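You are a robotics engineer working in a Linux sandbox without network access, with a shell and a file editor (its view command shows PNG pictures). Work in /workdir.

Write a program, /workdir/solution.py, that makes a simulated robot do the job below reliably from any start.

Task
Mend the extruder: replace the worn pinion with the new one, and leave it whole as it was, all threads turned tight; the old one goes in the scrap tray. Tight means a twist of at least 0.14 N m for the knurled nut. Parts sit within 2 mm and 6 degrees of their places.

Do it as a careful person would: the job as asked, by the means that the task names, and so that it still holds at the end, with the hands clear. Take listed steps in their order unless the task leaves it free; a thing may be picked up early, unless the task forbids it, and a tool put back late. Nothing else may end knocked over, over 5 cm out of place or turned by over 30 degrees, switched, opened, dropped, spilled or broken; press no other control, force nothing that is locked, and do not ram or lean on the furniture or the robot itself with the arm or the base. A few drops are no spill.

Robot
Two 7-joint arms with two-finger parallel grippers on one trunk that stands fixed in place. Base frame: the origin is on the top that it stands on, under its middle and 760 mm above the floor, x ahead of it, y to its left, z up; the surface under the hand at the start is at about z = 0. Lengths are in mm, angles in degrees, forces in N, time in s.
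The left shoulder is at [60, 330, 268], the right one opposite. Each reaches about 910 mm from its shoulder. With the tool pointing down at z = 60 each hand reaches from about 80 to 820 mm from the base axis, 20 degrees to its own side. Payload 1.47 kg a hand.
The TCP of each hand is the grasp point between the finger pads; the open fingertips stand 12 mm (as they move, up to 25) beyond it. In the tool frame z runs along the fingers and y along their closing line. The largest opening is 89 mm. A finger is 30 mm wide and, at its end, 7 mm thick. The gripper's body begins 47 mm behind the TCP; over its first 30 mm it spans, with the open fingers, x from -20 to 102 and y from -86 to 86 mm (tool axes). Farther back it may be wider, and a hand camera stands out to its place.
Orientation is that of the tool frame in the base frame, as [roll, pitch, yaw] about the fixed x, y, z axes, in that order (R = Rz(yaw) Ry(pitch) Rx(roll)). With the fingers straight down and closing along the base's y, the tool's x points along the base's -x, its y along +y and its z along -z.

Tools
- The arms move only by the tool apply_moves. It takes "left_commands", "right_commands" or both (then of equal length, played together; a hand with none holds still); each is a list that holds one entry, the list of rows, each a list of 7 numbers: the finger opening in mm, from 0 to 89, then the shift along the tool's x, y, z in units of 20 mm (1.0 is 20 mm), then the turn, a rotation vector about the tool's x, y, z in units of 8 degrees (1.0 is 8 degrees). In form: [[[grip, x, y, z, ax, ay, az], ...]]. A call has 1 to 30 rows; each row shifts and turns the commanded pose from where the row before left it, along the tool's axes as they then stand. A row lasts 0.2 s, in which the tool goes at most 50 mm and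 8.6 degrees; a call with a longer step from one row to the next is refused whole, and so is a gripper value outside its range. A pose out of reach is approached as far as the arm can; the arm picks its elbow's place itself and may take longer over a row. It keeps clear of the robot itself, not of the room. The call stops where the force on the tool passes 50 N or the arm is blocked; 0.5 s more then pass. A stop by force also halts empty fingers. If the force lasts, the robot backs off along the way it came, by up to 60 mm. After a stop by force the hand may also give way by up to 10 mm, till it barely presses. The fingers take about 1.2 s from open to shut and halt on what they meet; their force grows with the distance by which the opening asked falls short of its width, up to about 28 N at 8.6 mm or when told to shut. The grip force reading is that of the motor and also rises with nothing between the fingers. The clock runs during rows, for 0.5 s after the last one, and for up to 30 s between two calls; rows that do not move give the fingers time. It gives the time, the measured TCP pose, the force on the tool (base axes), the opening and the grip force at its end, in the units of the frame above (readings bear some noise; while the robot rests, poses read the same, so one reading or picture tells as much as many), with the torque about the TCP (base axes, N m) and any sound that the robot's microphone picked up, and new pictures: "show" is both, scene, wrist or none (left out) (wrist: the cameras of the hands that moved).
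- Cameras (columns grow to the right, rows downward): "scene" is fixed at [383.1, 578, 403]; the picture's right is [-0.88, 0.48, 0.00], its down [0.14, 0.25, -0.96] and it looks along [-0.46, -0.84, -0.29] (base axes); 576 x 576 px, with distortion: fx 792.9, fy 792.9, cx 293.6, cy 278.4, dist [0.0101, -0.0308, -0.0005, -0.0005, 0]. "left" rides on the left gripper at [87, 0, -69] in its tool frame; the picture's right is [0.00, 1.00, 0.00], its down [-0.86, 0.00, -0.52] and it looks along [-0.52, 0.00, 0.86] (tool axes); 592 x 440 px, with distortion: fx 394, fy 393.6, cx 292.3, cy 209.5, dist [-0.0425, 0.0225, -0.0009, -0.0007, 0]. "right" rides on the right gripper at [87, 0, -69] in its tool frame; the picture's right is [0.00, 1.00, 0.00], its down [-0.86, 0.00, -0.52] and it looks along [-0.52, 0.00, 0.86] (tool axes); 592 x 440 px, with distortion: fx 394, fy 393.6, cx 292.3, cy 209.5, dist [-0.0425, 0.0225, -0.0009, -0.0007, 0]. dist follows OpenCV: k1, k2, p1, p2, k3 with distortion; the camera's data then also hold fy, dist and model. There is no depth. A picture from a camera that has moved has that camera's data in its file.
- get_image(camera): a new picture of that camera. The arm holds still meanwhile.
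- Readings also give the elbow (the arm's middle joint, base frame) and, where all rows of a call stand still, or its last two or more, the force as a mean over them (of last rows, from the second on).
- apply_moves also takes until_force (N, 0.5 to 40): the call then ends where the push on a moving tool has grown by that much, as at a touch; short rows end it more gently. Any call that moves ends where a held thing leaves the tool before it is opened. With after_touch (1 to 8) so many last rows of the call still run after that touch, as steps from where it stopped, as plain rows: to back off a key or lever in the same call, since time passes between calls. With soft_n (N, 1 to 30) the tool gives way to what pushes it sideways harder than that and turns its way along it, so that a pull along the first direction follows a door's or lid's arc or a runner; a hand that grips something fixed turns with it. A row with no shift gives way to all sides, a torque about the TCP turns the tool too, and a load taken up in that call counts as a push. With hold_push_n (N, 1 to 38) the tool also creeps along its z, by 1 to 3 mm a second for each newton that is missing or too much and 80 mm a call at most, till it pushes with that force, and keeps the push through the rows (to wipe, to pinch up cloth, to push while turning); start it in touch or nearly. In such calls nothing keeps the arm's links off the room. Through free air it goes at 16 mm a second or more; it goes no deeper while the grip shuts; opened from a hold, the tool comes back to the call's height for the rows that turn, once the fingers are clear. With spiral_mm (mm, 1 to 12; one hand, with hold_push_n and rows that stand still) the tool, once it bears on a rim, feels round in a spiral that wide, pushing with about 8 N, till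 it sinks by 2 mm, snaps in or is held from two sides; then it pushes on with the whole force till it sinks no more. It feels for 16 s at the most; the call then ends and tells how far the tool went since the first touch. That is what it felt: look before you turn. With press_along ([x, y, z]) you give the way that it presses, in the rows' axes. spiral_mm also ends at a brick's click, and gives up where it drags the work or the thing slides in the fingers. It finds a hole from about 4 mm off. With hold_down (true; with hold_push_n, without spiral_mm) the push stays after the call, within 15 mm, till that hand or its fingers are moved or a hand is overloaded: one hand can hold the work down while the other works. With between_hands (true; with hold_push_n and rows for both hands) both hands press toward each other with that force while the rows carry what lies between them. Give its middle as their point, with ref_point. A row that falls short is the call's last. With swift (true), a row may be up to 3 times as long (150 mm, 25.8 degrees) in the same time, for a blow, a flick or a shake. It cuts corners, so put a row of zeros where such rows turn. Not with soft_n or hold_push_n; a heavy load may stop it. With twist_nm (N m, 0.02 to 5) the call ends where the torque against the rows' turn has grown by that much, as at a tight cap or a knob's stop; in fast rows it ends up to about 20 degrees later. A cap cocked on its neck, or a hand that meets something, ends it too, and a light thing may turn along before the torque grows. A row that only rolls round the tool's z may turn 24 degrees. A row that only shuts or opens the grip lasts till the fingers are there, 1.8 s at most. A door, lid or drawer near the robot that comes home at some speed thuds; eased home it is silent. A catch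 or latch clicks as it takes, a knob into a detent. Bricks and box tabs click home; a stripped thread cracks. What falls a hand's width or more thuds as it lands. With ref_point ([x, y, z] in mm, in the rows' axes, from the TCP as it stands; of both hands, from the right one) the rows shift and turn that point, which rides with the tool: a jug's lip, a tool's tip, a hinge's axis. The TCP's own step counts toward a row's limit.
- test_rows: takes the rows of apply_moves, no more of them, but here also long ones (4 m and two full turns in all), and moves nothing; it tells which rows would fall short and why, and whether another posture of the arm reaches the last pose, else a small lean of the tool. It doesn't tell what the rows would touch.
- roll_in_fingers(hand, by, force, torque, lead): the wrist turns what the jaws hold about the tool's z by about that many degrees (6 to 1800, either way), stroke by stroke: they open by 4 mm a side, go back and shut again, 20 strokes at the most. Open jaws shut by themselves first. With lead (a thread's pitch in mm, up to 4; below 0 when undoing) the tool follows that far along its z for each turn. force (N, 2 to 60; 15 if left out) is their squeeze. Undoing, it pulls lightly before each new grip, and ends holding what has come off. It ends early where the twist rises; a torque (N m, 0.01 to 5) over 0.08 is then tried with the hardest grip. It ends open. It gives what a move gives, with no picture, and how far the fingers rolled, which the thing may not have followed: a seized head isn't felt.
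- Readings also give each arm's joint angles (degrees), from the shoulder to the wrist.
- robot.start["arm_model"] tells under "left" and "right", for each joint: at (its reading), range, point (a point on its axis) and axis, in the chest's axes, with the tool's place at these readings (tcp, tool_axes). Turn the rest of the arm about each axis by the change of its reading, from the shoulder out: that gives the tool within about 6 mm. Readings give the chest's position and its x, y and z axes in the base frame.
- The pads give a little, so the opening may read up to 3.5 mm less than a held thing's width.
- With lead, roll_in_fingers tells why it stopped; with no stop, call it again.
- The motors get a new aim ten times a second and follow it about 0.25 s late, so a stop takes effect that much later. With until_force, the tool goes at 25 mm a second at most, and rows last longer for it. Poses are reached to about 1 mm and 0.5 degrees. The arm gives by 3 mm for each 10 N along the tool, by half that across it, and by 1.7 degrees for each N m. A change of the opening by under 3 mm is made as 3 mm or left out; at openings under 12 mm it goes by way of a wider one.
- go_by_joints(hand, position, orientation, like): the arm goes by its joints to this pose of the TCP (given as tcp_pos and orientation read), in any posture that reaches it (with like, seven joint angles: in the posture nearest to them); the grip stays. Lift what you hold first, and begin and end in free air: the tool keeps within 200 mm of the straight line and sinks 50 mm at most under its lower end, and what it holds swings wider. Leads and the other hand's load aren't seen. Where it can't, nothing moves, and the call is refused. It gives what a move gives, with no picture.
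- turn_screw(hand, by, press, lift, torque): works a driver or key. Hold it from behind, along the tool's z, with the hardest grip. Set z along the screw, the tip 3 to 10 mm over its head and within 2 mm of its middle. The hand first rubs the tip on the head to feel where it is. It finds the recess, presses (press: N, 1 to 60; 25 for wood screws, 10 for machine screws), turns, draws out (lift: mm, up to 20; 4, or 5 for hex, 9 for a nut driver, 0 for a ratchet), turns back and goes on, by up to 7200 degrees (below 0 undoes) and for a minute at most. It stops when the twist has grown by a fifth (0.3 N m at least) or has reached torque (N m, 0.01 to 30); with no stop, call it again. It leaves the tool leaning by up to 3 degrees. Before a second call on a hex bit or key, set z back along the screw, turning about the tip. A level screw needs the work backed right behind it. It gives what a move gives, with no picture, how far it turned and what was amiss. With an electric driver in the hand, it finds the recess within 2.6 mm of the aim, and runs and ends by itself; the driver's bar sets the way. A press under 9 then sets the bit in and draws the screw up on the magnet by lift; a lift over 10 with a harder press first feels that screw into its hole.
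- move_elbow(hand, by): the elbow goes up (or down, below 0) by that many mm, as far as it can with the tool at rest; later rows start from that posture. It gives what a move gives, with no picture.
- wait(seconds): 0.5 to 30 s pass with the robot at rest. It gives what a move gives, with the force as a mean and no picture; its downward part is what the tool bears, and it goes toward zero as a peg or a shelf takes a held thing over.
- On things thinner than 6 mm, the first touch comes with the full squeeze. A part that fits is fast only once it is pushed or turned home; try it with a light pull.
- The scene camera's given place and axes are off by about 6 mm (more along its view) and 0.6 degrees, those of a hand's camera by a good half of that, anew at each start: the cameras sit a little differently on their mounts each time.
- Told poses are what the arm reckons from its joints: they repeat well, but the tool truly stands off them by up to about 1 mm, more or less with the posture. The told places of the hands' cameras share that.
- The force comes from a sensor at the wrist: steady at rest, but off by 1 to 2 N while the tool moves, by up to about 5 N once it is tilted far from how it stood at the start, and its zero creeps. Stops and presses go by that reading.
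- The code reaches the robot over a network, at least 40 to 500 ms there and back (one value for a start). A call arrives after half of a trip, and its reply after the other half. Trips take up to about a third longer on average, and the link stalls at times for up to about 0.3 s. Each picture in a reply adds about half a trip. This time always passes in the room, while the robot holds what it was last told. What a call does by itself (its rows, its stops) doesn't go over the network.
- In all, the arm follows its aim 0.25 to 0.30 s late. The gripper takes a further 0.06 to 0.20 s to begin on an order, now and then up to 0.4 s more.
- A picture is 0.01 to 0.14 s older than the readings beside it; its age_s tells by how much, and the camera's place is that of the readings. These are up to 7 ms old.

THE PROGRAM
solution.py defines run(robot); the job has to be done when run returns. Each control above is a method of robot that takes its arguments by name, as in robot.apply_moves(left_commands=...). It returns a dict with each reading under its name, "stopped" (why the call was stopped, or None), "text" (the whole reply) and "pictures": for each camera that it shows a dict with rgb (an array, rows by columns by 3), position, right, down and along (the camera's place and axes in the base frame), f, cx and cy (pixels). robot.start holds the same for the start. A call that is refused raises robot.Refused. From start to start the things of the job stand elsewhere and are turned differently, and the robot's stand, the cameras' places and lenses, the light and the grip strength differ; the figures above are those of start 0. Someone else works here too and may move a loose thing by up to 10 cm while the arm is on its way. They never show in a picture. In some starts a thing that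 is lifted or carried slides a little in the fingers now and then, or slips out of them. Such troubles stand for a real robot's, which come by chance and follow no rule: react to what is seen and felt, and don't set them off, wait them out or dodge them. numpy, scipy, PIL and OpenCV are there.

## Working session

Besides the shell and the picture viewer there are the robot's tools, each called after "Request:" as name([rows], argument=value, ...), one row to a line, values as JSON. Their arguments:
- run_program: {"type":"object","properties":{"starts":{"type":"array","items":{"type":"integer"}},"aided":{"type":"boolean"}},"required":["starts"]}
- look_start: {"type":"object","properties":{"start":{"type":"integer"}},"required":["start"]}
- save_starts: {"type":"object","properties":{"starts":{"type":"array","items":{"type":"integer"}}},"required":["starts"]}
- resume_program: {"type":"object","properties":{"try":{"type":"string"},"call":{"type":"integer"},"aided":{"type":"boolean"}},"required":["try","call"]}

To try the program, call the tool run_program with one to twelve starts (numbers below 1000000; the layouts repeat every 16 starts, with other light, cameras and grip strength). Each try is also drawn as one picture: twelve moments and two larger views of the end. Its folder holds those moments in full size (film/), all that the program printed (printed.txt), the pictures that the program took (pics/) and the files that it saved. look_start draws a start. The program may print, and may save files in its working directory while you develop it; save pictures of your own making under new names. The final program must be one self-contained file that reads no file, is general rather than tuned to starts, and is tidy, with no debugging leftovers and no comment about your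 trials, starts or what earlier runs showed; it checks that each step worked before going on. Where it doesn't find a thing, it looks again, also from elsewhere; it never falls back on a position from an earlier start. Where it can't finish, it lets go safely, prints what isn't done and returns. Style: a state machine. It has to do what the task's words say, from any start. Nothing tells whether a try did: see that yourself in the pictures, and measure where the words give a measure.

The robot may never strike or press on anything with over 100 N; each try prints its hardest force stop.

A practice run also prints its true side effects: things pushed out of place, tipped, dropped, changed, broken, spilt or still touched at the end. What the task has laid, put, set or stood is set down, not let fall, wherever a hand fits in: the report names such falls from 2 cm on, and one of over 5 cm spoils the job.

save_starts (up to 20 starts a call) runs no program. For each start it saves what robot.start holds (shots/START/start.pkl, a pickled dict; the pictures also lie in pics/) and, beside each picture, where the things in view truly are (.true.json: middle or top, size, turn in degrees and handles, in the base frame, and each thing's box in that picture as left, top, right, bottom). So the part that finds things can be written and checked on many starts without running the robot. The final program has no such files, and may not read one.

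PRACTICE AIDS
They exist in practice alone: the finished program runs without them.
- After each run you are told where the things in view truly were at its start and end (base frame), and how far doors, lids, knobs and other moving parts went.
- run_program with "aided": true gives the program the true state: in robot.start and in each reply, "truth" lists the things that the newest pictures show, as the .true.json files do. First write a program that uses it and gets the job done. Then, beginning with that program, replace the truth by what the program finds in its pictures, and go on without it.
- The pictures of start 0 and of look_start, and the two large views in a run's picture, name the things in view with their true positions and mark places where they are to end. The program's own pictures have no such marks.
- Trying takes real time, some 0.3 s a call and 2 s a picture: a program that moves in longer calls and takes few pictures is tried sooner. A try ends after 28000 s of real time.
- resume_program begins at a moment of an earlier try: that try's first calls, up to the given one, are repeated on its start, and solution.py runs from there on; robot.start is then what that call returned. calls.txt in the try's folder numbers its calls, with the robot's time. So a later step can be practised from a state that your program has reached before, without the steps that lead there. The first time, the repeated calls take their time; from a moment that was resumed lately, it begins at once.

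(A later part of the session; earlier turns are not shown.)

```bash
cd /workdir && cat src/d_hand.py src/e_room.py
```

```text
# ---------------------------------------------------------------------------------------------
# The hand
# ---------------------------------------------------------------------------------------------

class Trouble(Exception):
    """A step did not work out."""


class Blocked(Trouble):
    """The hand has not got to where it was sent."""


class OutOfReach(Blocked):
    """The arm has fallen short of a pose."""


class Slipped(Trouble):
    """What the hand carried has left the fingers."""


@dataclass
class Pose:
    """A tool pose. The camera's side faces yaw; with tilt the fingers point toward that side."""
    place: np.ndarray
    yaw: float
    tilt: float = 0.0

    @property
    def axes(self):
        return Rotation.from_euler("ZXY", [self.yaw, 180, self.tilt], degrees=True).as_matrix()

    @classmethod
    def putting(cls, tool_point, target, yaw, tilt=0.0):
        """The pose that brings a point of the tool frame to a target, with the wrist's roll in range."""
        pose = cls(np.zeros(3), yaw, tilt)
        pose.place = target - pose.axes @ tool_point
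        pose.yaw = pose.bearing + wrap(yaw - pose.bearing)
        return pose

    @property
    def bearing(self):
        return angle_of(self.place - LEFT_SHOULDER)

    def shifted(self, shift):
        return Pose(self.place + shift, self.yaw, self.tilt)

    def backed(self, distance):
        return self.shifted(-distance * self.axes[:, 2])

    def toward(self, other, share):
        return Pose(self.place + share * (other.place - self.place), self.yaw + share * (other.yaw - self.yaw),
                    self.tilt + share * (other.tilt - self.tilt))

    def steps_to(self, other, step, turn):
        """Evenly spaced poses after this one up to the other."""
        count = int(np.ceil(max(np.linalg.norm(other.place - self.place) / step, 1e-3,
                                np.hypot(other.yaw - self.yaw, other.tilt - self.tilt) / turn)))
        return [self.toward(other, (index + 1) / count) for index in range(count)]


class Hand:
    """The left hand. Every move starts from the measured pose."""

    def __init__(self, robot):
        self.robot = robot
        self.reading = robot.start
        self.mount = np.zeros(6)
        self.opening = 89.0
        self.load = None

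    def read(self, name):
        return np.array(self.reading["left_" + name], float)

    @property
    def axes(self):
        return Rotation.from_euler("xyz", self.read("orientation"), degrees=True).as_matrix()

    @property
    def pose(self):
        """The measured pose; its yaw counts whole turns as the wrist's last joint does."""
        axes, place = self.axes, self.read("tcp_pos")
        rough = angle_of(place - LEFT_SHOULDER) + self.read("joint angles")[6]
        return Pose(place, rough + wrap(angle_of(axes[:, 1]) + 90 - rough),
                    float(np.degrees(np.arctan2(axes[2, 0], -axes[2, 2]))))

    @property
    def width(self):
        return float(self.read("grip_width"))

    def holds(self, part):
        return part is not None and self.width > part.width - 5

    def to_tool(self, point):
        return (point - self.read("tcp_pos")) @ self.axes

    def from_tool(self, point):
        return self.read("tcp_pos") + self.axes @ point

    def view(self):
        return View(self.robot.get_image(camera="left")["pictures"]["left"], self.width, self.mount)

    def play(self, rows, **options):
        """Run rows of motion; returns why they were stopped, or None."""
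        for first in range(0, len(rows), 30):
            commands = [[[float(value) for value in row] for row in rows[first:first + 30]]]
            self.reading = self.robot.apply_moves(left_commands=commands, **options)
            stopped = self.reading["stopped"]
            if self.load is not None and not self.holds(self.load):
                raise Slipped(f"the {self.load.name} slipped out of the fingers")
            if stopped:
                return stopped
        return None

    def still(self, count=1, opening=None):
        return [[self.opening if opening is None else opening, 0, 0, 0, 0, 0, 0]] * count

    def spin(self, angle, step=22.5, opening=None):
        """Rows that turn the upright tool counter-clockwise as seen from above."""
        count = int(np.ceil(abs(angle) / step))
        return [[self.opening if opening is None else opening, 0, 0, 0, 0, 0, -angle / count / 8]] * count

    def rows_through(self, poses, step, turn, opening=None):
        last, axes, rows = self.pose, self.axes, []
        for goal in poses:
            for pose in last.steps_to(goal, step, turn):
                shift = (pose.place - last.place) @ axes
                twist = Rotation.from_matrix(axes.T @ pose.axes).as_rotvec(degrees=True)
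                rows.append([self.opening if opening is None else opening, *shift / 20, *twist / 8])
                last, axes = pose, pose.axes
        return rows

    def reaches(self, poses, opening=None):
        """Whether the arm can pass through these poses, clear of the robot itself."""
        rows = [[float(value) for value in row] for row in self.rows_through(poses, 150, 30, opening)]
        try:
            return "left hand would fall short" not in self.robot.test_rows(left_commands=[rows])
        except self.robot.Refused:
            return False

    def move(self, *poses, step=30.0):
        """Go through poses in free air. Down among the things on the bench, go slowly and stop at a touch."""
        legs = zip([self.pose, *poses], poses)
        for descending, group in groupby(legs, lambda leg: leg[1].place[2] < min(leg[0].place[2] - 3, LOW_AIR)):
            goals = [goal for _, goal in group]
            if descending:
                stopped = self.play(self.rows_through(goals, 5, 7.5), until_force=7)
            else:
                stopped = self.play(self.rows_through(goals, step, 7.5) + self.still())
            if stopped:
                raise Blocked(f"the hand was stopped on its way: {stopped}")
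            if not self.is_at(goals[-1], 2.0):
                self.play(self.rows_through(goals[-1:], 5, 7.5) + self.still(), until_force=7)
            if not self.is_at(goals[-1], 5.0):
                raise OutOfReach("the arm does not reach a pose")

    def retreat(self, distance):
        """Draw back along the fingers, as far as the arm can."""
        stopped = self.play(self.rows_through([self.pose.backed(distance)], 12, 7.5))
        if stopped:
            raise Blocked(f"the hand was stopped on its way: {stopped}")

    def is_at(self, pose, within):
        """Whether the hand is within so many mm and degrees of a pose."""
        now = self.pose
        return max(np.linalg.norm(now.place - pose.place), abs(now.yaw - pose.yaw), abs(now.tilt - pose.tilt)) < within

    def feel(self, pose, force=3.0, step=1.5):
        """Go slowly to a pose; returns whether the hand touched something first."""
        return bool(self.play(self.rows_through([pose], step, 7.5), until_force=force))

    def open(self, opening):
        self.load, self.opening = None, float(opening)
        if abs(self.width - opening) > 1.5:
            self.play(self.still())

    def release(self):
        """Open the fingers a little if they are shut."""
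        if self.opening == 0:
            self.open(max(self.width + 10, NARROW_OPENING))

    def grip(self, part):
        """Shut the fingers; returns whether something of the part's width lies between them."""
        self.opening = 0.0
        self.play(self.still())
        if part.width - 2.5 < self.width < part.width + part.slack:
            self.load = part
        return self.load is part

    def swing(self, side, pose, joints):
        """Take either arm by its joints to a pose, in the posture nearest to these joint angles."""
        orientation = Rotation.from_matrix(pose.axes).as_euler("xyz", degrees=True).tolist()
        self.reading = self.robot.go_by_joints(hand=side, position=pose.place.tolist(),
                                               orientation=orientation, like=list(joints))


# ---------------------------------------------------------------------------------------------
# The bench
# ---------------------------------------------------------------------------------------------

@dataclass(eq=False)
class Part:
    """A loose part. `place` is the middle of its underside; `yaw` is the way that its long side points."""
    name: str
    length: float
    width: float
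    height: float
    grip_depth: float
    play: float
    slack: float = 2.0
    place: np.ndarray = None
    yaw: float = 0.0
    lying: bool = False
    fitted: bool = True
    lost: bool = False
    hold: np.ndarray = None
    hold_yaw: float = 0.0

    @property
    def opening(self):
        return self.width + 2 * self.play

    @property
    def rise(self):
        return (self.width if self.lying else self.height) / 2

    @property
    def middle(self):
        return self.place + self.rise * UP

    @property
    def top(self):
        return self.place + 2 * self.rise * UP


def hand_points(opening, load):
    """Points on the outside of the hand and of what it holds, in the tool frame."""
    knuckles = 56 + 0.36 * opening
    points = [(x, side * (opening / 2 + out), z) for side in (-1, 1) for x in (-15, -7, 0, 7, 15)
              for out, z in ((1, 25), (7, 25), (10, 10), (14, -10), (22, -30))]
    points += product((-18, 0, 18), np.linspace(-knuckles, knuckles, 9), (-47, -70))
    points += product((60, 80, 102), (-24, 0, 24), (-47, -90))
    points += [(*(heading(turn)[:2] * radii), z) for turn in range(0, 360, 20) for radii, z in
               (((40, 56), -77), ((40, 56), -105), ((48, 56), -135), ((52, 52), -180), ((65, 65), -240))]
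    if load is not None:
        points += [(x * load.length / 2, y * load.width / 2, FINGER_REACH - load.grip_depth + load.height)
                   for x in np.linspace(-1, 1, 7) for y in (-1, 0, 1)]
    return np.array(points)


class Bench:
    """A map of what stands on the bench and how high it may be."""
    STEP = 2.0

    def __init__(self, parts):
        self.grid = bench_grid(3.0, self.STEP)
        self.clutter = np.zeros(self.grid.shape[:2])
        self.parts = parts
        self.extruder = None
        self.tray = None
        self.kept_free = {}
        self.bumps = []

    def beyond(self, middle, yaw, length, width):
        return beyond_rectangle(self.grid - middle, yaw, length, width)

    def learn(self, views):
        """Map the clutter: it reaches up as far as the views show no bare wood behind it.

        The tray is tracked by itself. Bulky gear ahead gets a wide berth, for its clear lids do not show.
        """
        solid = bare_share(views, self.grid) < 0.5
        solid &= self.beyond(*self.tray, TRAY_LENGTH, TRAY_WIDTH) > 5
        solid = ndimage.grey_closing(ndimage.grey_opening(solid, 3), 3)
        bulky = (ndimage.distance_transform_edt(solid) * self.STEP > 42) & (self.grid[..., 0] > 220)
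        self.clutter = 9.0 * solid
        for z in range(12, 80, 9):
            solid = solid & ndimage.grey_closing(bare_share(views, bench_grid(z, self.STEP)) < 0.1, 9)
            self.clutter[solid] = z + 5
        if bulky.any():
            self.clutter[ndimage.distance_transform_edt(~bulky) * self.STEP < 75] = 170

    def set_apart(self, part):
        """Take a part out of the clutter, to be tracked by itself."""
        self.clutter[self.beyond(part.place, part.yaw, part.length, part.width) < 5] = 0

    def loose(self, but=None):
        return [part for part in self.parts if part is not but and not part.fitted and not part.lost]

    def heights(self, but=None):
        """The map of heights, without one part."""
        heights = self.clutter.copy()
        if self.extruder:
            heights[self.beyond(*self.extruder, 84, 72) < 0] = 66
            heights[self.beyond(*self.extruder, 84, 32) < 0] = NUT_SEAT + NUT_HEIGHT
        if self.tray:
            beyond = self.beyond(*self.tray, TRAY_LENGTH, TRAY_WIDTH)
            heights[beyond < 0] = TRAY_RIM
            heights[beyond < -5] = TRAY_FLOOR - 1
        for part in self.loose(but):
            inside = self.beyond(part.place, part.yaw, part.length, part.width) < 1
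            heights[inside] = np.maximum(heights[inside], part.top[2])
        return ndimage.maximum_filter(heights, 3)

    def at(self, image, points):
        """The values of a map under these points."""
        cells = np.round((points - self.grid[0, 0])[..., :2] / self.STEP).astype(int)
        return image[np.clip(cells[..., 1], 0, image.shape[0] - 1), np.clip(cells[..., 0], 0, image.shape[1] - 1)]

    def intrusion(self, heights, pose, points, margin=0.0, above=-np.inf):
        """How deep the points of a hand at this pose would reach into things, summed up over those above a height."""
        points = pose.place + points @ pose.axes.T
        return float(np.maximum(self.at(heights, points) + margin - points[:, 2], 0)[points[:, 2] > above].sum())

    def bumps_near(self, pose):
        """How often the hand has met something at about this pose."""
        return sum(gap(pose.place, bump.place) < 30 and abs(wrap(pose.yaw - bump.yaw)) < 50 for bump in self.bumps)

    def room(self, but):
        """The map of the distance to the nearest thing, with space for the fingers round the loose parts."""
        taken = self.heights(but) > 0
        for other in self.loose(but):
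            taken |= self.beyond(other.place, other.yaw, other.length, other.width) < 10
        for other, pose in self.kept_free.items():
            if other is not but and other.fitted:
                taken |= self.beyond(pose.place, pose.yaw, other.length, other.opening) < 6
        return ndimage.distance_transform_edt(np.pad(~taken, 1))[1:-1, 1:-1] * self.STEP

    def free_spots(self, part):
        """The (cost, spot, yaw) of bare places near the extruder with room for a part and the fingers."""
        room, offsets = self.room(but=part).astype(np.float32), level_grid(np.zeros(3), 44, self.STEP)
        away = [np.linalg.norm((self.grid - point)[..., :2], axis=2)
                for point in (LEFT_SHOULDER, RIGHT_SHOULDER, np.zeros(3), self.extruder[0])]
        handy = (away[0] > 235) & (away[1] > 200) & (away[2] > 130) & (np.abs(self.grid[..., 0] - 160) < 150)
        for yaw in ALL_YAWS:
            footprint = np.minimum(beyond_rectangle(offsets, yaw, part.length, part.width),
                                   beyond_rectangle(offsets, yaw, 26, part.opening + 8)) < 0
            clearance = cv2.erode(room, footprint.astype(np.uint8))
            cost = np.where(handy & (clearance > 0), away[3] / 5 + 4 * np.maximum(0, 12 - clearance), 200)
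            for spot in peaks(-cost, self.grid, -120, 20):
                yield self.at(cost, spot), at_height(spot, 0.0), yaw
```

```bash
cd /workdir && cat src/f_work.py
```

```text
# ---------------------------------------------------------------------------------------------
# Skills: going, looking, taking and putting
# ---------------------------------------------------------------------------------------------

TIP_FROM, TIP_TO = 45.0, -20.0
HOPELESS = 1500.0
OVERHANG = 28.0
SURVEY = [((250, 130, 380), -20, 12), ((290, -10, 350), 0, 10), ((230, -150, 370), -20, 15),
          ((120, -130, 370), -90, 22), ((130, 110, 330), -135, 25)]
CLOSE_VIEWS = [(-135, 0, 25, 150), (-90, 10, 10, 145), (-45, 15, 10, 160), (0, 0, 25, 140), (45, 0, 25, 150)]


def survey_poses():
    return [Pose.putting(CAMERA_PLACE, np.array(camera, float), yaw, tilt) for camera, yaw, tilt in SURVEY]


def grip_point(part, tilt):
    """Where the part's middle is to lie in the tool frame. A leaning finger takes it with its low corner."""
    if tilt == 0 and not part.lying:
        return np.array([0, 0, FINGER_REACH - part.grip_depth + part.height / 2])
    lean, rise = np.radians(abs(tilt)), part.rise - 1.5
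    run = min(rise / np.tan(2 * lean + 1e-6), FINGER_HALF_WIDTH * np.cos(lean))
    return np.array([np.copysign(1, tilt) * (run * np.cos(lean) + rise * np.sin(lean) - FINGER_HALF_WIDTH), 0,
                     FINGER_REACH + run * np.sin(lean) - rise * np.cos(lean)])


class Worker:
    """The hand, the bench and the parts, with the skills that the job is made of."""

    def __init__(self, robot):
        self.hand = Hand(robot)
        self.nuts = [Part("nut", NUT_DIAMETER, NUT_DIAMETER, NUT_HEIGHT, grip_depth=12, play=5) for _ in range(2)]
        self.cover = Part("cover", COVER_LENGTH, COVER_WIDTH, COVER_HEIGHT, grip_depth=6.5, play=6)
        self.worn, self.new = (Part(name, PINION_DIAMETER, PINION_DIAMETER, PINION_HEIGHT, grip_depth=9, play=6)
                               for name in ("worn pinion", "new pinion"))
        self.new.fitted, self.new.lost = False, True
        self.bench = Bench([*self.nuts, self.cover, self.new, self.worn])

    # Going

    def route(self, goal, then=(), opening=None):
        """The lowest way to a pose that is clear of the bench and in reach, or None."""
        hand, start = self.hand, self.hand.pose
        heights, points = self.bench.heights(but=hand.load), hand_points(hand.width, hand.load)
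        for level in range(40, 230, 10):
            ends = [Pose(at_height(end.place, max(level, end.place[2])), end.yaw, end.tilt) for end in (start, goal)]
            if not any(self.bench.intrusion(heights, pose, points, 10) for pose in ends[0].steps_to(ends[1], 15, 10)):
                break
        middle = Pose(np.array([190.0, 0.0, max(level, 160)]), (start.yaw + goal.yaw) / 2, 10.0)
        risen = [Pose(at_height(end.place, max(140, end.place[2])), end.yaw, end.tilt) for end in ends]
        inward = Pose(risen[0].toward(middle, 0.3).place, start.yaw, start.tilt)
        for way in ([*ends, goal], [risen[0], middle, risen[1], goal], [inward, middle, risen[1], goal]):
            if hand.reaches([*way, *then], opening):
                return way
        return None

    def travel(self, goal):
        way = self.route(goal)
        if way is None:
            raise Trouble("there is no clear way for the arm")
        self.hand.move(*way)

    def choose(self, options, opening, standoff, but=None, then=lambda pose: []):
        """Of (cost, pose) options, the best that is clear and in reach, and the way to its standoff.

        `then` gives, for a pose, further poses that the hand is to take from there.
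        """
        bench, points, yaw = self.bench, hand_points(opening, None), self.hand.pose.yaw
        heights = bench.heights(but=but)
        overhangs = cv2.dilate(heights, (ring_kernel(0, OVERHANG / bench.STEP) > 0).astype(np.uint8))

        def trouble(pose):
            return (bench.intrusion(heights, pose, points, 1) + 100 * bench.bumps_near(pose)
                    + 0.08 * bench.intrusion(overhangs, pose, points, above=45))

        plans = [(cost + abs(pose.yaw - yaw) / 60, [pose, *then(pose)]) for cost, pose in options]
        plans = [(cost + sum(map(trouble, poses)), poses) for cost, poses in plans
                 if all(abs(pose.yaw - pose.bearing) < 163 for pose in poses)]
        for cost, poses in sorted(plans, key=lambda plan: plan[0]):
            way = cost < HOPELESS and self.route(poses[0].backed(standoff), poses, opening)
            if way:
                return poses[0], way
        raise Trouble("there is no clear pose for the hand")

    # Looking

    def look(self, target, distance=165.0, tilt=20.0, unlike=()):
        """A view of a point, if possible from another side than the views given."""
        sight_line = CAMERA_PLACE + distance * np.array([-np.sin(np.radians(20)), 0, np.cos(np.radians(20))])
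        sides = [angle_of(-view.told_axes[:, 1]) for view in unlike]
        options = [(abs(lean - tilt) + sum(max(0, 110 - abs(wrap(yaw - side))) for side in sides),
                    Pose.putting(sight_line, target, yaw, lean))
                   for yaw, lean in product(range(0, 360, 30), (0, 10, 20, 30, 40))]
        with suppress(OutOfReach):
            self.hand.move(*self.choose(options, self.hand.width, 0.0)[1])
        return self.hand.view()

    def survey(self):
        """Views of the whole bench."""
        views = []
        for pose in survey_poses():
            way = self.route(pose)
            if way:
                self.hand.move(*way, step=45)
                views.append(self.hand.view())
        return views

    def spots(self, part, views, floors, least=0.1):
        """The places on floors of these heights where the views show a spot of a round part's colour."""
        feature = bluish if part in self.nuts else brassiness if part is self.new else dullness
        rise = part.rise + 3
        return [spot - rise * UP for spot in find_spots(views, feature, np.add(floors, rise), part.width / 2, least)]

    def sight(self, part, view, within=14.0):
        """Correct a part's place from a view if it shows near where it is thought to be."""
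        top, yaw = part.top, part.yaw
        if part is self.cover:
            found, yaw = fit_cover(view, top, yaw) or find_cover(view, top[2]) or (None, yaw)
            sightings = [found]
        elif part.lying or part is self.worn or part is self.new and part.fitted:
            sightings = self.spots(part, [view], [part.place[2]])
        elif part is self.new:
            sightings = [find_upright_pinion(view, top, top[2], within)]
        else:
            sightings = find_nuts(view, top[2])
        sightings = [found for found in sightings if found is not None and gap(found, top) < within]
        if sightings:
            part.place, part.yaw = at_height(min(sightings, key=lambda found: gap(found, top)), part.place[2]), yaw
        return bool(sightings)

    def confirm(self, part, within):
        """Whether a part shows where it is thought to be: from here, or else from one of two other sides."""
        views = [self.hand.view()]
        while not self.sight(part, views[-1], within):
            if len(views) == 3:
                return False
            views.append(self.look(part.top, distance=150, unlike=views))
        return True

    def inspect(self, part, guess):
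        """Look at a guessed place from several sides; if the part is there, learn just how it stands or lies."""
        views, sightings = [], []
        part.place, part.lying = guess, False
        while len(views) < 3 and len(sightings) < 2:
            views.append(self.look(part.top, tilt=5, unlike=views))
            if part is not self.worn and self.sight(part, views[-1], within=22):
                sightings.append((views[-1], views[-1].project(part.top)))
        if len(sightings) == 2:
            floor = triangulate(sightings)[2] - part.height
            top = part.height + (floor if floor > 3 else 0.0)
            part.place = np.mean([view.locate(pixel, top) for view, pixel in sightings], axis=0) - part.height * UP
            return True
        if part is self.cover:
            return False
        part.lying = True
        spots = [spot for spot in self.spots(part, views, [guess[2]], least=0.3) if gap(spot, guess) < 15]
        if spots:
            part.place = spots[0]
            part.yaw = (way_of_bore if part in self.nuts else way_to_teeth)(views, part.middle)
        return bool(spots)

    def find(self, part, views=None, floors=(0.0,), taken=()):
        """Search for a part: in the views given or near where it was, then all over the bench.

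        Floors above the bench are those of the extruder; `taken` are places of other things.
        """
        last, part.lost = part.place, True
        taken = [*taken, *(other.place for other in (*self.nuts, self.worn, self.new)
                           if not other.lost and other.place is not None)]

        def is_free(place):
            if part is self.worn and place[2] < 1 and self.bench.at(self.bench.clutter, place) > 0:
                return False
            return part is self.cover or all(np.linalg.norm(place - other) > 10 for other in taken)

        for search in (lambda: views or [self.look(at_height(last, 0.0), distance=300)], self.survey, self.survey):
            pictures = search()
            if part is self.cover:
                guesses = [found[0] - part.height * UP for floor, view in product(floors, pictures)
                           if (found := find_cover(view, floor + part.height))]
            else:
                guesses = self.spots(part, pictures, floors)
            guesses = [guess for guess in guesses if guess[2] < 1 or gap(guess, self.bench.extruder[0]) < 55]
            guesses.sort(key=lambda guess: self.bench.at(self.bench.clutter, guess) > guess[2] + 50)
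            for guess in [guess for guess in guesses if is_free(guess)][:2]:
                if self.inspect(part, guess) and is_free(part.place):
                    part.lost = False
                    return
        part.place = last
        raise Trouble(f"the {part.name} is not to be found")

    def find_tray(self, views=None):
        """Find the scrap tray: in the views given or near where it was, then all over the bench."""
        for search in (lambda: views or [self.look(self.bench.tray[0], distance=280)], self.survey, self.survey):
            pictures = search()
            for group in (pictures, *([view] for view in pictures)):
                if found := find_tray(group):
                    self.bench.tray = found
                    return
        raise Trouble("the scrap tray is not to be found")

    # Taking and putting

    def grasps(self, part):
        """The (cost, pose) options for taking a part from the bench."""
        if part is self.cover:
            ways = [(abs(tilt) * 3, part.yaw + turn, tilt) for turn in (0, 180) for tilt in (0, 15)]
        elif part.lying:
            turns = (0, 180) if part in self.nuts else (0, 90, 180, 270)
            ways = [(30 + tilt + turn % 180 / 9, part.yaw + turn, tilt) for turn in turns for tilt in (0, 15, 30)]
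            if part is not self.worn:
                ways += [(0, part.yaw + turn, TIP_FROM) for turn in (turns if part in self.nuts else (0,))]
        else:
            ways = [(cost, yaw, tilt) for yaw in ALL_YAWS for cost, tilt in ((0, 0), (40, 30), (45, 15), (60, -15))]
        return [(cost, Pose.putting(grip_point(part, tilt), part.middle, yaw, tilt)) for cost, yaw, tilt in ways]

    def close_on(self, part, pose, opening):
        """From just behind a grasp pose, feel in and grip; without the part, let go and back out."""
        hand = self.hand
        hand.open(opening)
        touched = hand.feel(pose, force=4.0, step=2.5)
        if (not touched or np.linalg.norm(hand.pose.place - pose.place) < 1.5) and hand.grip(part):
            part.hold = hand.to_tool(part.middle) * (1, 0, 1)
            part.hold_yaw = part.yaw - hand.pose.yaw
            return True
        if touched:
            self.bench.bumps.append(pose)
        hand.open(opening)
        hand.retreat(40)
        return False

    def pick(self, part):
        """Take a part from the bench, looking at it up to the last moment."""
        hand, confirmed = self.hand, False
        for _ in range(6):
            hand.open(part.opening)
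            grasp, way = self.choose(self.grasps(part), part.opening, 60, but=part)
            hand.move(*way)
            planned = part.place
            for standoff in (26, 18):
                if not (self.sight(part, hand.view()) or confirmed) or gap(part.place, planned) > 6:
                    self.find(part)
                    confirmed = gap(part.place, planned) < 2
                    break
                yaw = grasp.yaw + (wrap(part.yaw - grasp.yaw, 180) if part is self.cover else 0)
                grasp = Pose.putting(grip_point(part, grasp.tilt), part.middle, yaw, grasp.tilt)
                hand.move(grasp.backed(standoff))
            else:
                if self.close_on(part, grasp, part.opening):
                    self.check_hold(part)
                    hand.move(hand.pose.shifted(12 * UP), step=10)
                    return grasp
                confirmed = False
        raise Trouble(f"the {part.name} could not be picked up")

    def check_hold(self, part):
        """Measure where an upright part sits in the fingers; returns how far it is seen to have slid."""
        hand = self.hand
        part.place, part.yaw = hand.from_tool(part.hold) - part.rise * UP, hand.pose.yaw + part.hold_yaw
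        if part.lying or part is self.worn or not self.sight(part, hand.view()):
            return 0.0
        before, part.hold = part.hold, hand.to_tool(part.middle)
        return float(np.linalg.norm(part.hold - before))

    def lower(self, part, pose, way, opening):
        """Carry a part along a way, lower it till it touches and let go."""
        hand = self.hand
        hand.move(*way, pose.backed(9))
        if not hand.feel(pose.shifted(-8 * UP)):
            raise Trouble(f"the {part.name} finds nothing to stand on")
        part.place, part.yaw = at_height(hand.from_tool(part.hold), 0.0), hand.pose.yaw + part.hold_yaw
        hand.open(opening)
        hand.retreat(60)

    def set_down_options(self, part, tilt):
        """The (cost, pose) options for setting down the part in the hand."""
        rise = np.hypot(part.width, part.height) / 2 + 2 if tilt == TIP_TO else part.rise
        return [(cost, Pose.putting(part.hold, spot + rise * UP, yaw, tilt))
                for cost, spot, yaw in self.bench.free_spots(part)]

    def put_down(self, part, tilt, then=lambda pose: []):
        """Set the part in the hand down on a free spot."""
        self.lower(part, *self.choose(self.set_down_options(part, tilt), part.opening, 35, part, then), part.opening)

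    def park(self, part):
        """Set a part aside upright and see that it stands."""
        self.put_down(part, round(self.hand.pose.tilt / 5) * 5)
        if not self.sight(part, self.hand.view()):
            self.find(part)

    def rearrange(self, part, grasp):
        """Put the part in the hand where it is easier to take; tip a lying one up, or lay it where that can be done."""
        def tipping_grasp(pose):
            middle = pose.place + pose.axes @ part.hold
            tipping = Pose.putting(grip_point(part, TIP_FROM), middle, pose.yaw + part.hold_yaw, TIP_FROM)
            return [pose.backed(50), tipping.backed(60), tipping]

        if not part.lying:
            return self.park(part)
        if grasp.tilt == TIP_FROM:
            self.put_down(part, TIP_TO)
        else:
            self.put_down(part, grasp.tilt, tipping_grasp)
        if not self.inspect(part, part.place):
            self.find(part)

    def set_out(self, part):
        """Move a loose part until it stands upright on the bench where the upright hand can take it."""
        for _ in range(7):
            if part.place[2] < 15 and not part.lying and not self.choose(self.grasps(part), part.opening, 60, part)[0].tilt:
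                return
            self.rearrange(part, self.pick(part))
        raise Trouble(f"the {part.name} could not be stood upright")

    def fetch(self, part):
        """End up holding a loose part upright in the upright hand."""
        for _ in range(7):
            grasp = self.pick(part)
            if not part.lying and not grasp.tilt:
                return
            self.rearrange(part, grasp)
        raise Trouble(f"the {part.name} could not be taken upright")

    def slide_on(self, part, seat, pin_top, yaw):
        """Lower the part in the hand over its pins down to its seat; returns whether it got there."""
        hand = self.hand

        def over(z):
            return Pose.putting(part.hold, at_height(seat, z + part.rise), yaw)

        self.travel(over(max(pin_top, STUD_TOP) + 14))
        if self.check_hold(part) > 2.0:
            return False
        hand.move(over(pin_top + 3))
        goal = over(seat[2])
        hand.feel(goal.shifted(-2.5 * UP), step=1.2)
        if hand.pose.place[2] > goal.place[2] + 1.5:
            hand.play(hand.still(3), hold_push_n=6, spiral_mm=4)
        if abs(hand.pose.place[2] - goal.place[2]) < 1.5:
            part.place = at_height(hand.from_tool(part.hold), seat[2])
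            return True
        hand.move(hand.pose.shifted((STUD_TOP + 10 - seat[2]) * UP), step=8)
        return False
```

```bash
cd /workdir && cat src/g_job.py; cat dev/mk.py
```

```text
# ---------------------------------------------------------------------------------------------
# The job
# ---------------------------------------------------------------------------------------------

UNDO_YAW, SCREW_YAW = -110.0, 70.0
NUT_NEARLY_DOWN = NUT_SEAT + 2.2 * THREAD_PITCH
MOST_STROKES = 24
MOST_SETBACKS = 12
EXTRUDER_FLOORS = (0.0, 25.0, PINION_SEAT, COVER_SEAT, NUT_SEAT, STUD_TOP)


class State(Enum):
    GET_READY = "bring the arms into position"
    SURVEY = "find the extruder, the tray and the new pinion"
    SET_OUT = "set out the new pinion"
    UNDO_NUT = "take off the nuts"
    LIFT_COVER = "take off the cover"
    SCRAP_WORN = "put the worn pinion in the scrap tray"
    FIT_PINION = "fit the new pinion"
    FIT_COVER = "fit the cover"
    FIT_NUT = "fit and tighten the nuts"
    CHECK = "check the work"
    RECOVER = "free the hand"
    RETRIEVE = "retrieve a part that is not in its place"
    GIVE_UP = "leave off safely"
    DONE = "nothing"


class Repair(Worker):
    """The state machine. Each state's method does one step and returns the next state."""

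    def __init__(self, robot):
        super().__init__(robot)
        self.ready = self.surveyed = self.scrapped = self.worn_missed = False
        self.tight = []

    def run(self):
        state, setbacks = self.next_step(), 0
        while state is not State.DONE:
            try:
                state = getattr(self, "on_" + state.name.lower())()
            except (Trouble, self.hand.robot.Refused) as trouble:
                print(f"Setback while trying to {state.value}: {trouble}")
                if isinstance(trouble, Blocked):
                    self.bench.bumps.append(self.hand.pose)
                setbacks += 1
                state = State.RECOVER if setbacks <= MOST_SETBACKS else State.GIVE_UP

    def open_steps(self):
        """The steps still to do, in their order. A worn pinion that a search has missed waits for the others."""
        opened = not self.worn.fitted
        put_off = [self.worn] if opened and self.worn_missed and len(self.tight) < 2 else []
        done = {State.GET_READY: self.ready,
                State.SURVEY: self.surveyed,
                State.RETRIEVE: not any(part.lost for part in self.bench.parts if part not in put_off),
                State.SET_OUT: self.bench.kept_free,
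                State.UNDO_NUT: opened or not any(nut.fitted for nut in self.nuts),
                State.LIFT_COVER: opened or not self.cover.fitted,
                State.SCRAP_WORN: self.scrapped or put_off,
                State.FIT_PINION: self.new.fitted,
                State.FIT_COVER: opened and self.cover.fitted,
                State.FIT_NUT: len(self.tight) == 2,
                State.CHECK: False}
        return [state for state in done if not done[state]]

    def next_step(self):
        return self.open_steps()[0]

    # Places on the extruder

    def on_extruder(self, along, z):
        middle, yaw = self.bench.extruder
        return at_height(middle + along * heading(yaw), z)

    def seat(self, part):
        """Where a part rests when it is slid onto its pins."""
        if part in self.nuts:
            return self.on_extruder(STUD_SPACING * (self.nuts.index(part) - 0.5), NUT_REST)
        return self.on_extruder(0, COVER_SEAT) if part is self.cover else self.on_extruder(SHAFT_OFFSET, PINION_SEAT)

    @property
    def lengthwise(self):
        """The hand's yaw whose fingers close across the extruder."""
        return wrap(self.bench.extruder[1] + 90, 180) - 90

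    def expect(self, part, within):
        """Make sure that a part shows where it is thought to be."""
        if not self.confirm(part, within):
            part.lost = True
            self.scrapped &= not self.worn.lost
            raise Trouble(f"the {part.name} is not where it should be")

    def expect_cover_seated(self):
        """See the cover on the extruder and take the extruder's place from it."""
        self.cover.place, self.cover.yaw = self.seat(self.cover), self.bench.extruder[1]
        self.expect(self.cover, within=3)
        self.bench.extruder = (self.cover.place, self.cover.yaw)

    def is_in_tray(self, part):
        middle, yaw = self.bench.tray
        return beyond_rectangle(part.place - middle, yaw, TRAY_LENGTH, TRAY_WIDTH) < -6

    # Getting ready

    def on_get_ready(self):
        self.hand.swing("right", Pose(np.array([100.0, -720.0, 330.0]), -84.0), (-84, -5, 0, 125, 0, 50, 0))
        self.hand.swing("left", survey_poses()[0], (61, -64, 0, 153, 0, 82, 42))
        self.ready = True
        return self.next_step()

    def on_survey(self):
        hand = self.hand
        hand.open(89)
        views = self.survey()
        pairs = [pair for view in views if (pair := find_nut_pair(view))]
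        if not pairs:
            raise Trouble("the extruder's nuts are not to be seen")
        close = self.circle_round(np.median(pairs, axis=0).mean(0))
        tops = calibrate(views + close, hand.mount)
        if tops is None:
            raise Trouble("the views of the extruder do not agree")
        middle, yaw = tops.mean(0), angle_of(tops[1] - tops[0])
        holes = [hole for view in close if (hole := find_hole(view, at_height(middle, NUT_SEAT))) is not None]
        if not holes:
            raise Trouble("the cover's shaft hole is not to be seen")
        if (np.median(holes, axis=0) - middle) @ heading(yaw) < 0:
            tops, yaw = tops[::-1], yaw + 180
        for nut, top in zip(self.nuts, tops):
            nut.place = at_height(top, NUT_SEAT)
        self.bench.extruder = (middle, yaw)
        self.find_tray(views)
        self.bench.learn(views + close)
        self.find(self.new, views + close)
        self.bench.set_apart(self.new)
        self.surveyed = True
        return self.next_step()

    def circle_round(self, middle):
        """Close views of the extruder from several sides."""
        views = []
        for yaw, tilt, back, z in CLOSE_VIEWS:
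            pose = Pose(at_height(middle - back * heading(yaw), z), yaw, tilt)
            if self.hand.reaches([pose]):
                with suppress(OutOfReach):
                    self.hand.move(pose)
                views.append(self.hand.view())
        return views

    def on_set_out(self):
        """Have the new pinion ready, and a place for the cover, before anything is taken apart."""
        cover = self.cover
        self.set_out(self.new)
        cover.hold = grip_point(cover, 0)
        self.bench.kept_free[cover] = self.choose(self.set_down_options(cover, 0), cover.opening, 35)[0]
        return self.next_step()

    # Turning nuts

    def reach_nut(self, nut, yaw):
        """Grip a nut on its stud; returns the force and the twist that the empty hand reads."""
        hand = self.hand
        hand.open(nut.opening)
        self.travel(Pose.putting(grip_point(nut, 0), nut.middle, yaw).backed(40))
        rest = hand.read("contact_force")[2], hand.read("torque")[2]
        self.expect(nut, within=6)
        pose = Pose.putting(grip_point(nut, 0), nut.middle, yaw)
        if not hand.is_at(pose.backed(40), 10):
            self.travel(pose.backed(40))
        hand.move(pose.backed(16), step=20)
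        if not self.close_on(nut, pose, nut.opening):
            raise Trouble("the fingers do not get round the nut")
        return rest

    def regrip(self, nut, yaw):
        """Let go of a nut, turn back to a yaw and grip it again; returns the force without it."""
        hand, pose = self.hand, Pose.putting(grip_point(nut, 0), nut.middle, yaw)
        hand.load, hand.opening = None, nut.opening
        hand.play(hand.still() + hand.spin(pose.yaw - hand.pose.yaw) + hand.still())
        if not hand.is_at(pose, 1.3):
            hand.move(pose)
        rest_force = hand.read("contact_force")[2]
        if not hand.grip(nut):
            raise Trouble("the nut is no longer between the fingers")
        return rest_force

    def turn_nut(self, nut, rows, **options):
        """Run rows that turn a nut, keeping track of its height; returns why they were stopped, or None."""
        before = self.hand.pose.yaw
        stopped = self.hand.play(rows, **options)
        rise = THREAD_PITCH * (self.hand.pose.yaw - before) / 360
        nut.place = at_height(nut.place, np.clip(nut.place[2] + rise, NUT_SEAT, NUT_REST))
        return stopped

    def pulls_back(self, lift, rest_force):
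        """Raise the hand a little; returns whether what it holds is still fast."""
        hand = self.hand
        hand.play(hand.rows_through([hand.pose.shifted(lift * UP)], 2, 5) + hand.still(3))
        return hand.read("contact_force")[2] < rest_force - 1.6

    def unscrew(self, nut):
        """Turn a nut off its stud, half a turn at a time, and set it aside."""
        hand = self.hand
        rest_force, _ = self.reach_nut(nut, UNDO_YAW)
        for _ in range(MOST_STROKES):
            self.turn_nut(nut, hand.spin(180))
            if nut.place[2] > NUT_REST - THREAD_PITCH / 2:
                low = hand.pose
                if not self.pulls_back(2, rest_force) and not self.pulls_back(3, rest_force):
                    break
                hand.move(low)
            rest_force = self.regrip(nut, UNDO_YAW)
        else:
            raise Trouble("the nut does not come off")
        nut.fitted = False
        hand.move(hand.pose.shifted(10 * UP), step=10)
        self.check_hold(nut)
        self.park(nut)

    def screw_down(self, nut, rest_twist):
        """Turn the nut in the hand on, half a turn at a time, till it resists; returns the twist that it took.

        A nut that resists while it still stands high is not forced.
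        """
        hand, press = self.hand, [[0, 0, 0, THREAD_PITCH / 20, 0, 0, 0]]
        for _ in range(MOST_STROKES):
            step = 12.0 if nut.place[2] < NUT_NEARLY_DOWN else 22.5
            if self.turn_nut(nut, press + hand.spin(-180, step), twist_nm=TWIST_FELT):
                twist = self.twist_up(nut, rest_twist, TWIST_AIM if nut.place[2] < NUT_NEARLY_DOWN else TWIST_FELT)
                if twist >= TWIST_FELT:
                    return twist
            self.regrip(nut, SCREW_YAW)
        raise Trouble("the nut does not come down on the cover")

    def twist_up(self, nut, rest_twist, aim):
        """From a fresh grip, turn a nut on in small steps up to a twist; returns the greatest twist that it took."""
        hand, twists = self.hand, [0.0]
        self.regrip(nut, SCREW_YAW - 30)
        while len(twists) < 25 and twists[-1] < aim:
            self.turn_nut(nut, hand.spin(-float(np.clip(50 * (aim - twists[-1]), 3, 8)), step=4) + hand.still(2))
            twists.append(hand.read("torque")[2] - rest_twist)
            runs_free = len(twists) > 6 and max(twists) < TWIST_FELT
            pads_slip = max(twists[:-4], default=0) > max(TWIST_NEEDED + 0.03, *twists[-4:])
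            if runs_free or pads_slip:
                break
        return max(twists)

    # Taking apart

    def on_undo_nut(self):
        self.unscrew(next(nut for nut in self.nuts if nut.fitted))
        return self.next_step()

    def lift_off(self, part, opening, pin_top):
        """Take a part straight up off its pins; returns where it sat."""
        hand = self.hand
        pose = Pose.putting(grip_point(part, 0), part.middle, self.lengthwise)
        self.travel(Pose(at_height(pose.place, 125), pose.yaw))
        rest_force = hand.read("contact_force")[2]
        hand.move(pose.backed(14), step=15)
        if not self.close_on(part, pose, opening):
            part.lost = True
            raise Trouble(f"the fingers do not get round the {part.name}")
        self.check_hold(part)
        seat = part.place
        if self.pulls_back(3, rest_force - 1) and self.pulls_back(3, rest_force - 1):
            hand.feel(pose)
            raise Trouble(f"the {part.name} sticks")
        part.fitted = False
        hand.move(pose.shifted((pin_top + 5 - seat[2]) * UP), step=5)
        return seat

    def on_lift_cover(self):
        cover = self.cover
        self.hand.open(cover.opening)
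        self.travel(Pose(self.on_extruder(0, 140), self.lengthwise))
        self.expect_cover_seated()
        self.bench.extruder = (self.lift_off(cover, cover.opening, STUD_TOP), cover.yaw)
        self.park(cover)
        return self.next_step()

    def over_tray(self, part):
        """Carry a part over the scrap tray, seeing that the tray is there; returns the pose to set it down."""
        for _ in range(3):
            middle, yaw = self.bench.tray
            floor = at_height(middle, TRAY_FLOOR + part.rise)
            options = [(tilt + abs(along) / 3 + abs(across) / 2,
                        Pose.putting(part.hold, floor + along * heading(yaw) + across * heading(yaw + 90), turn, tilt))
                       for along, across, turn, tilt in product((0, -16, 16), (0, -8, 8), range(0, 360, 45), (0, 20))]
            pose, way = self.choose(options, NARROW_OPENING, 55, but=part)
            self.hand.move(*way)
            view = self.hand.view()
            yellow, seen = view.sample(tray_yellow(view), level_grid(at_height(middle, TRAY_FLOOR), 30, 2, yaw))
            if (yellow * seen).sum() > 0.7 * seen.sum():
                return pose
            self.find_tray()
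        raise Trouble("the scrap tray does not stay in sight")

    def on_scrap_worn(self):
        worn = self.worn
        if worn.fitted:
            self.hand.open(NARROW_OPENING)
            worn.place, worn.lying = self.seat(worn), False
            self.lift_off(worn, NARROW_OPENING, SHAFT_TOP)
        elif self.hand.load is not worn:
            self.pick(worn)
        self.lower(worn, self.over_tray(worn), [], NARROW_OPENING + 4)
        worn.place = at_height(worn.place, TRAY_FLOOR)
        self.expect(worn, within=25)
        self.scrapped = self.is_in_tray(worn)
        return self.next_step()

    # Putting together

    def fit(self, part, pin_top, yaw, opening):
        """Fetch a part and seat it; if it does not go on, set it down and take it afresh."""
        for _ in range(4):
            self.fetch(part)
            if self.slide_on(part, self.seat(part), pin_top, yaw()):
                part.fitted = True
                self.hand.open(opening)
                self.hand.retreat(50)
                return
            self.park(part)
        raise Trouble(f"the {part.name} does not go on")

    def on_fit_pinion(self):
        self.fit(self.new, SHAFT_TOP, lambda: self.lengthwise, NARROW_OPENING)
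        yaw = self.bench.extruder[1]
        self.bench.extruder = (self.new.place - SHAFT_OFFSET * heading(yaw), yaw)
        self.expect(self.new, within=6)
        return self.next_step()

    def on_fit_cover(self):
        cover = self.cover
        self.fit(cover, STUD_TOP, lambda: self.bench.extruder[1] - round(cover.hold_yaw / 180) * 180, cover.opening)
        self.expect_cover_seated()
        return self.next_step()

    def on_fit_nut(self):
        hand, nut = self.hand, next(nut for nut in self.nuts if nut not in self.tight)
        if not nut.fitted:
            self.fit(nut, STUD_TOP, lambda: SCREW_YAW, nut.opening)
        _, rest_twist = self.reach_nut(nut, SCREW_YAW)
        twist = self.screw_down(nut, rest_twist)
        if nut.place[2] > NUT_NEARLY_DOWN:
            hand.open(nut.opening)
            hand.retreat(40)
            self.unscrew(nut)
            raise Trouble("the nut jammed on its thread and is off again")
        nut.place = at_height(nut.place, NUT_SEAT)
        if twist < TWIST_NEEDED + 0.02:
            raise Trouble(f"the nut took only {twist:.2f} N m")
        print(f"A nut is tight at {twist:.2f} N m.")
        self.tight.append(nut)
        hand.open(nut.opening)
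        hand.retreat(45)
        self.expect_cover_seated()
        return self.next_step()

    def on_check(self):
        """Look the work over and take the hand clear of it."""
        for nut in self.nuts:
            self.expect(nut, within=3)
        self.find_tray()
        self.expect(self.worn, within=25)
        self.scrapped = self.is_in_tray(self.worn)
        if not self.scrapped:
            raise Trouble("the worn pinion is not in the tray")
        self.travel(survey_poses()[1])
        self.hand.open(89)
        print("The extruder is mended, and the worn pinion is in the scrap tray.")
        return State.DONE

    # Trouble

    def on_recover(self):
        """Get the hand empty and clear; only the worn pinion may stay in it."""
        hand, part = self.hand, self.hand.load
        carried = part is not None and not part.fitted
        if carried and hand.holds(part):
            hand.move(hand.pose.shifted(30 * UP), step=15)
            if part is not self.worn:
                self.park(part)
            return self.next_step()
        if carried:
            part.place, part.lost = hand.from_tool(part.hold), True
        hand.release()
        hand.retreat(40)
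        return self.next_step()

    def on_retrieve(self):
        """Find a part that has strayed: on its seat, elsewhere on the extruder, or on the bench."""
        part = next(part for part in self.bench.parts if part.lost)
        last, seat, views = part.place, self.seat(part), []
        self.worn_missed |= part is self.worn
        if part.fitted:
            seat[2] = last[2]
        near = gap(last, self.bench.extruder[0]) < 70 and last[2] > 25
        part.yaw = self.bench.extruder[1]
        if not (near and gap(last, seat) < 15 and self.inspect(part, seat)):
            while len(views) < 3:
                views.append(self.look(at_height(last, 40 * near), distance=250, tilt=5, unlike=views))
            part.place = last
            self.find(part, views, EXTRUDER_FLOORS if near else (0.0,), [self.on_extruder(IDLER_OFFSET, PINION_SEAT)])
        part.lost, part.fitted = False, gap(part.place, seat) < 4.5 and part.place[2] < seat[2] + 4
        self.worn_missed &= self.worn.lost
        if part.fitted:
            part.place, part.lying = at_height(part.place, seat[2]), False
        elif part is self.worn:
            self.find_tray()
            self.scrapped = self.is_in_tray(part)
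        else:
            self.tight = [nut for nut in self.tight if nut is not part]
            self.set_out(part)
        return self.next_step()

    def on_give_up(self):
        """Set down what the hand holds, take the hand clear and tell what is left to do."""
        hand, part, failures = self.hand, self.hand.load, (Trouble, self.hand.robot.Refused)
        with suppress(*failures):
            if hand.holds(hand.load) and not part.fitted:
                self.put_down(part, round(hand.pose.tilt / 5) * 5)
        with suppress(*failures):
            if hand.holds(hand.load) and not part.fitted:
                hand.feel(hand.pose.shifted(-hand.pose.place[2] * UP), step=4)
        with suppress(*failures):
            hand.release()
            hand.retreat(80)
        self.worn_missed = False
        print("Not done: " + "; ".join(state.value for state in self.open_steps()) + ".")
        return State.DONE


def run(robot):
    Repair(robot).run()
import sys, glob, argparse
a=argparse.ArgumentParser(); a.add_argument('--state'); a.add_argument('--first',default=''); a.add_argument('--hook'); a.add_argument('--final',action='store_true'); a=a.parse_args()
src=''.join(open(f).read() for f in sorted(glob.glob('/workdir/src/[a-z]_*.py')))
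open('/workdir/dev/sol.py','w').write(src)
if not a.final:
    src+=f"\nSTATE={open(a.state).read() if a.state else ''!r}\nFIRST={a.first!r}\nHOOK={open(a.hook).read() if a.hook else ''!r}\n"+open('/workdir/dev/debug.py').read()
open('/workdir/solution.py','w').write(src); compile(src,'solution.py','exec')
```

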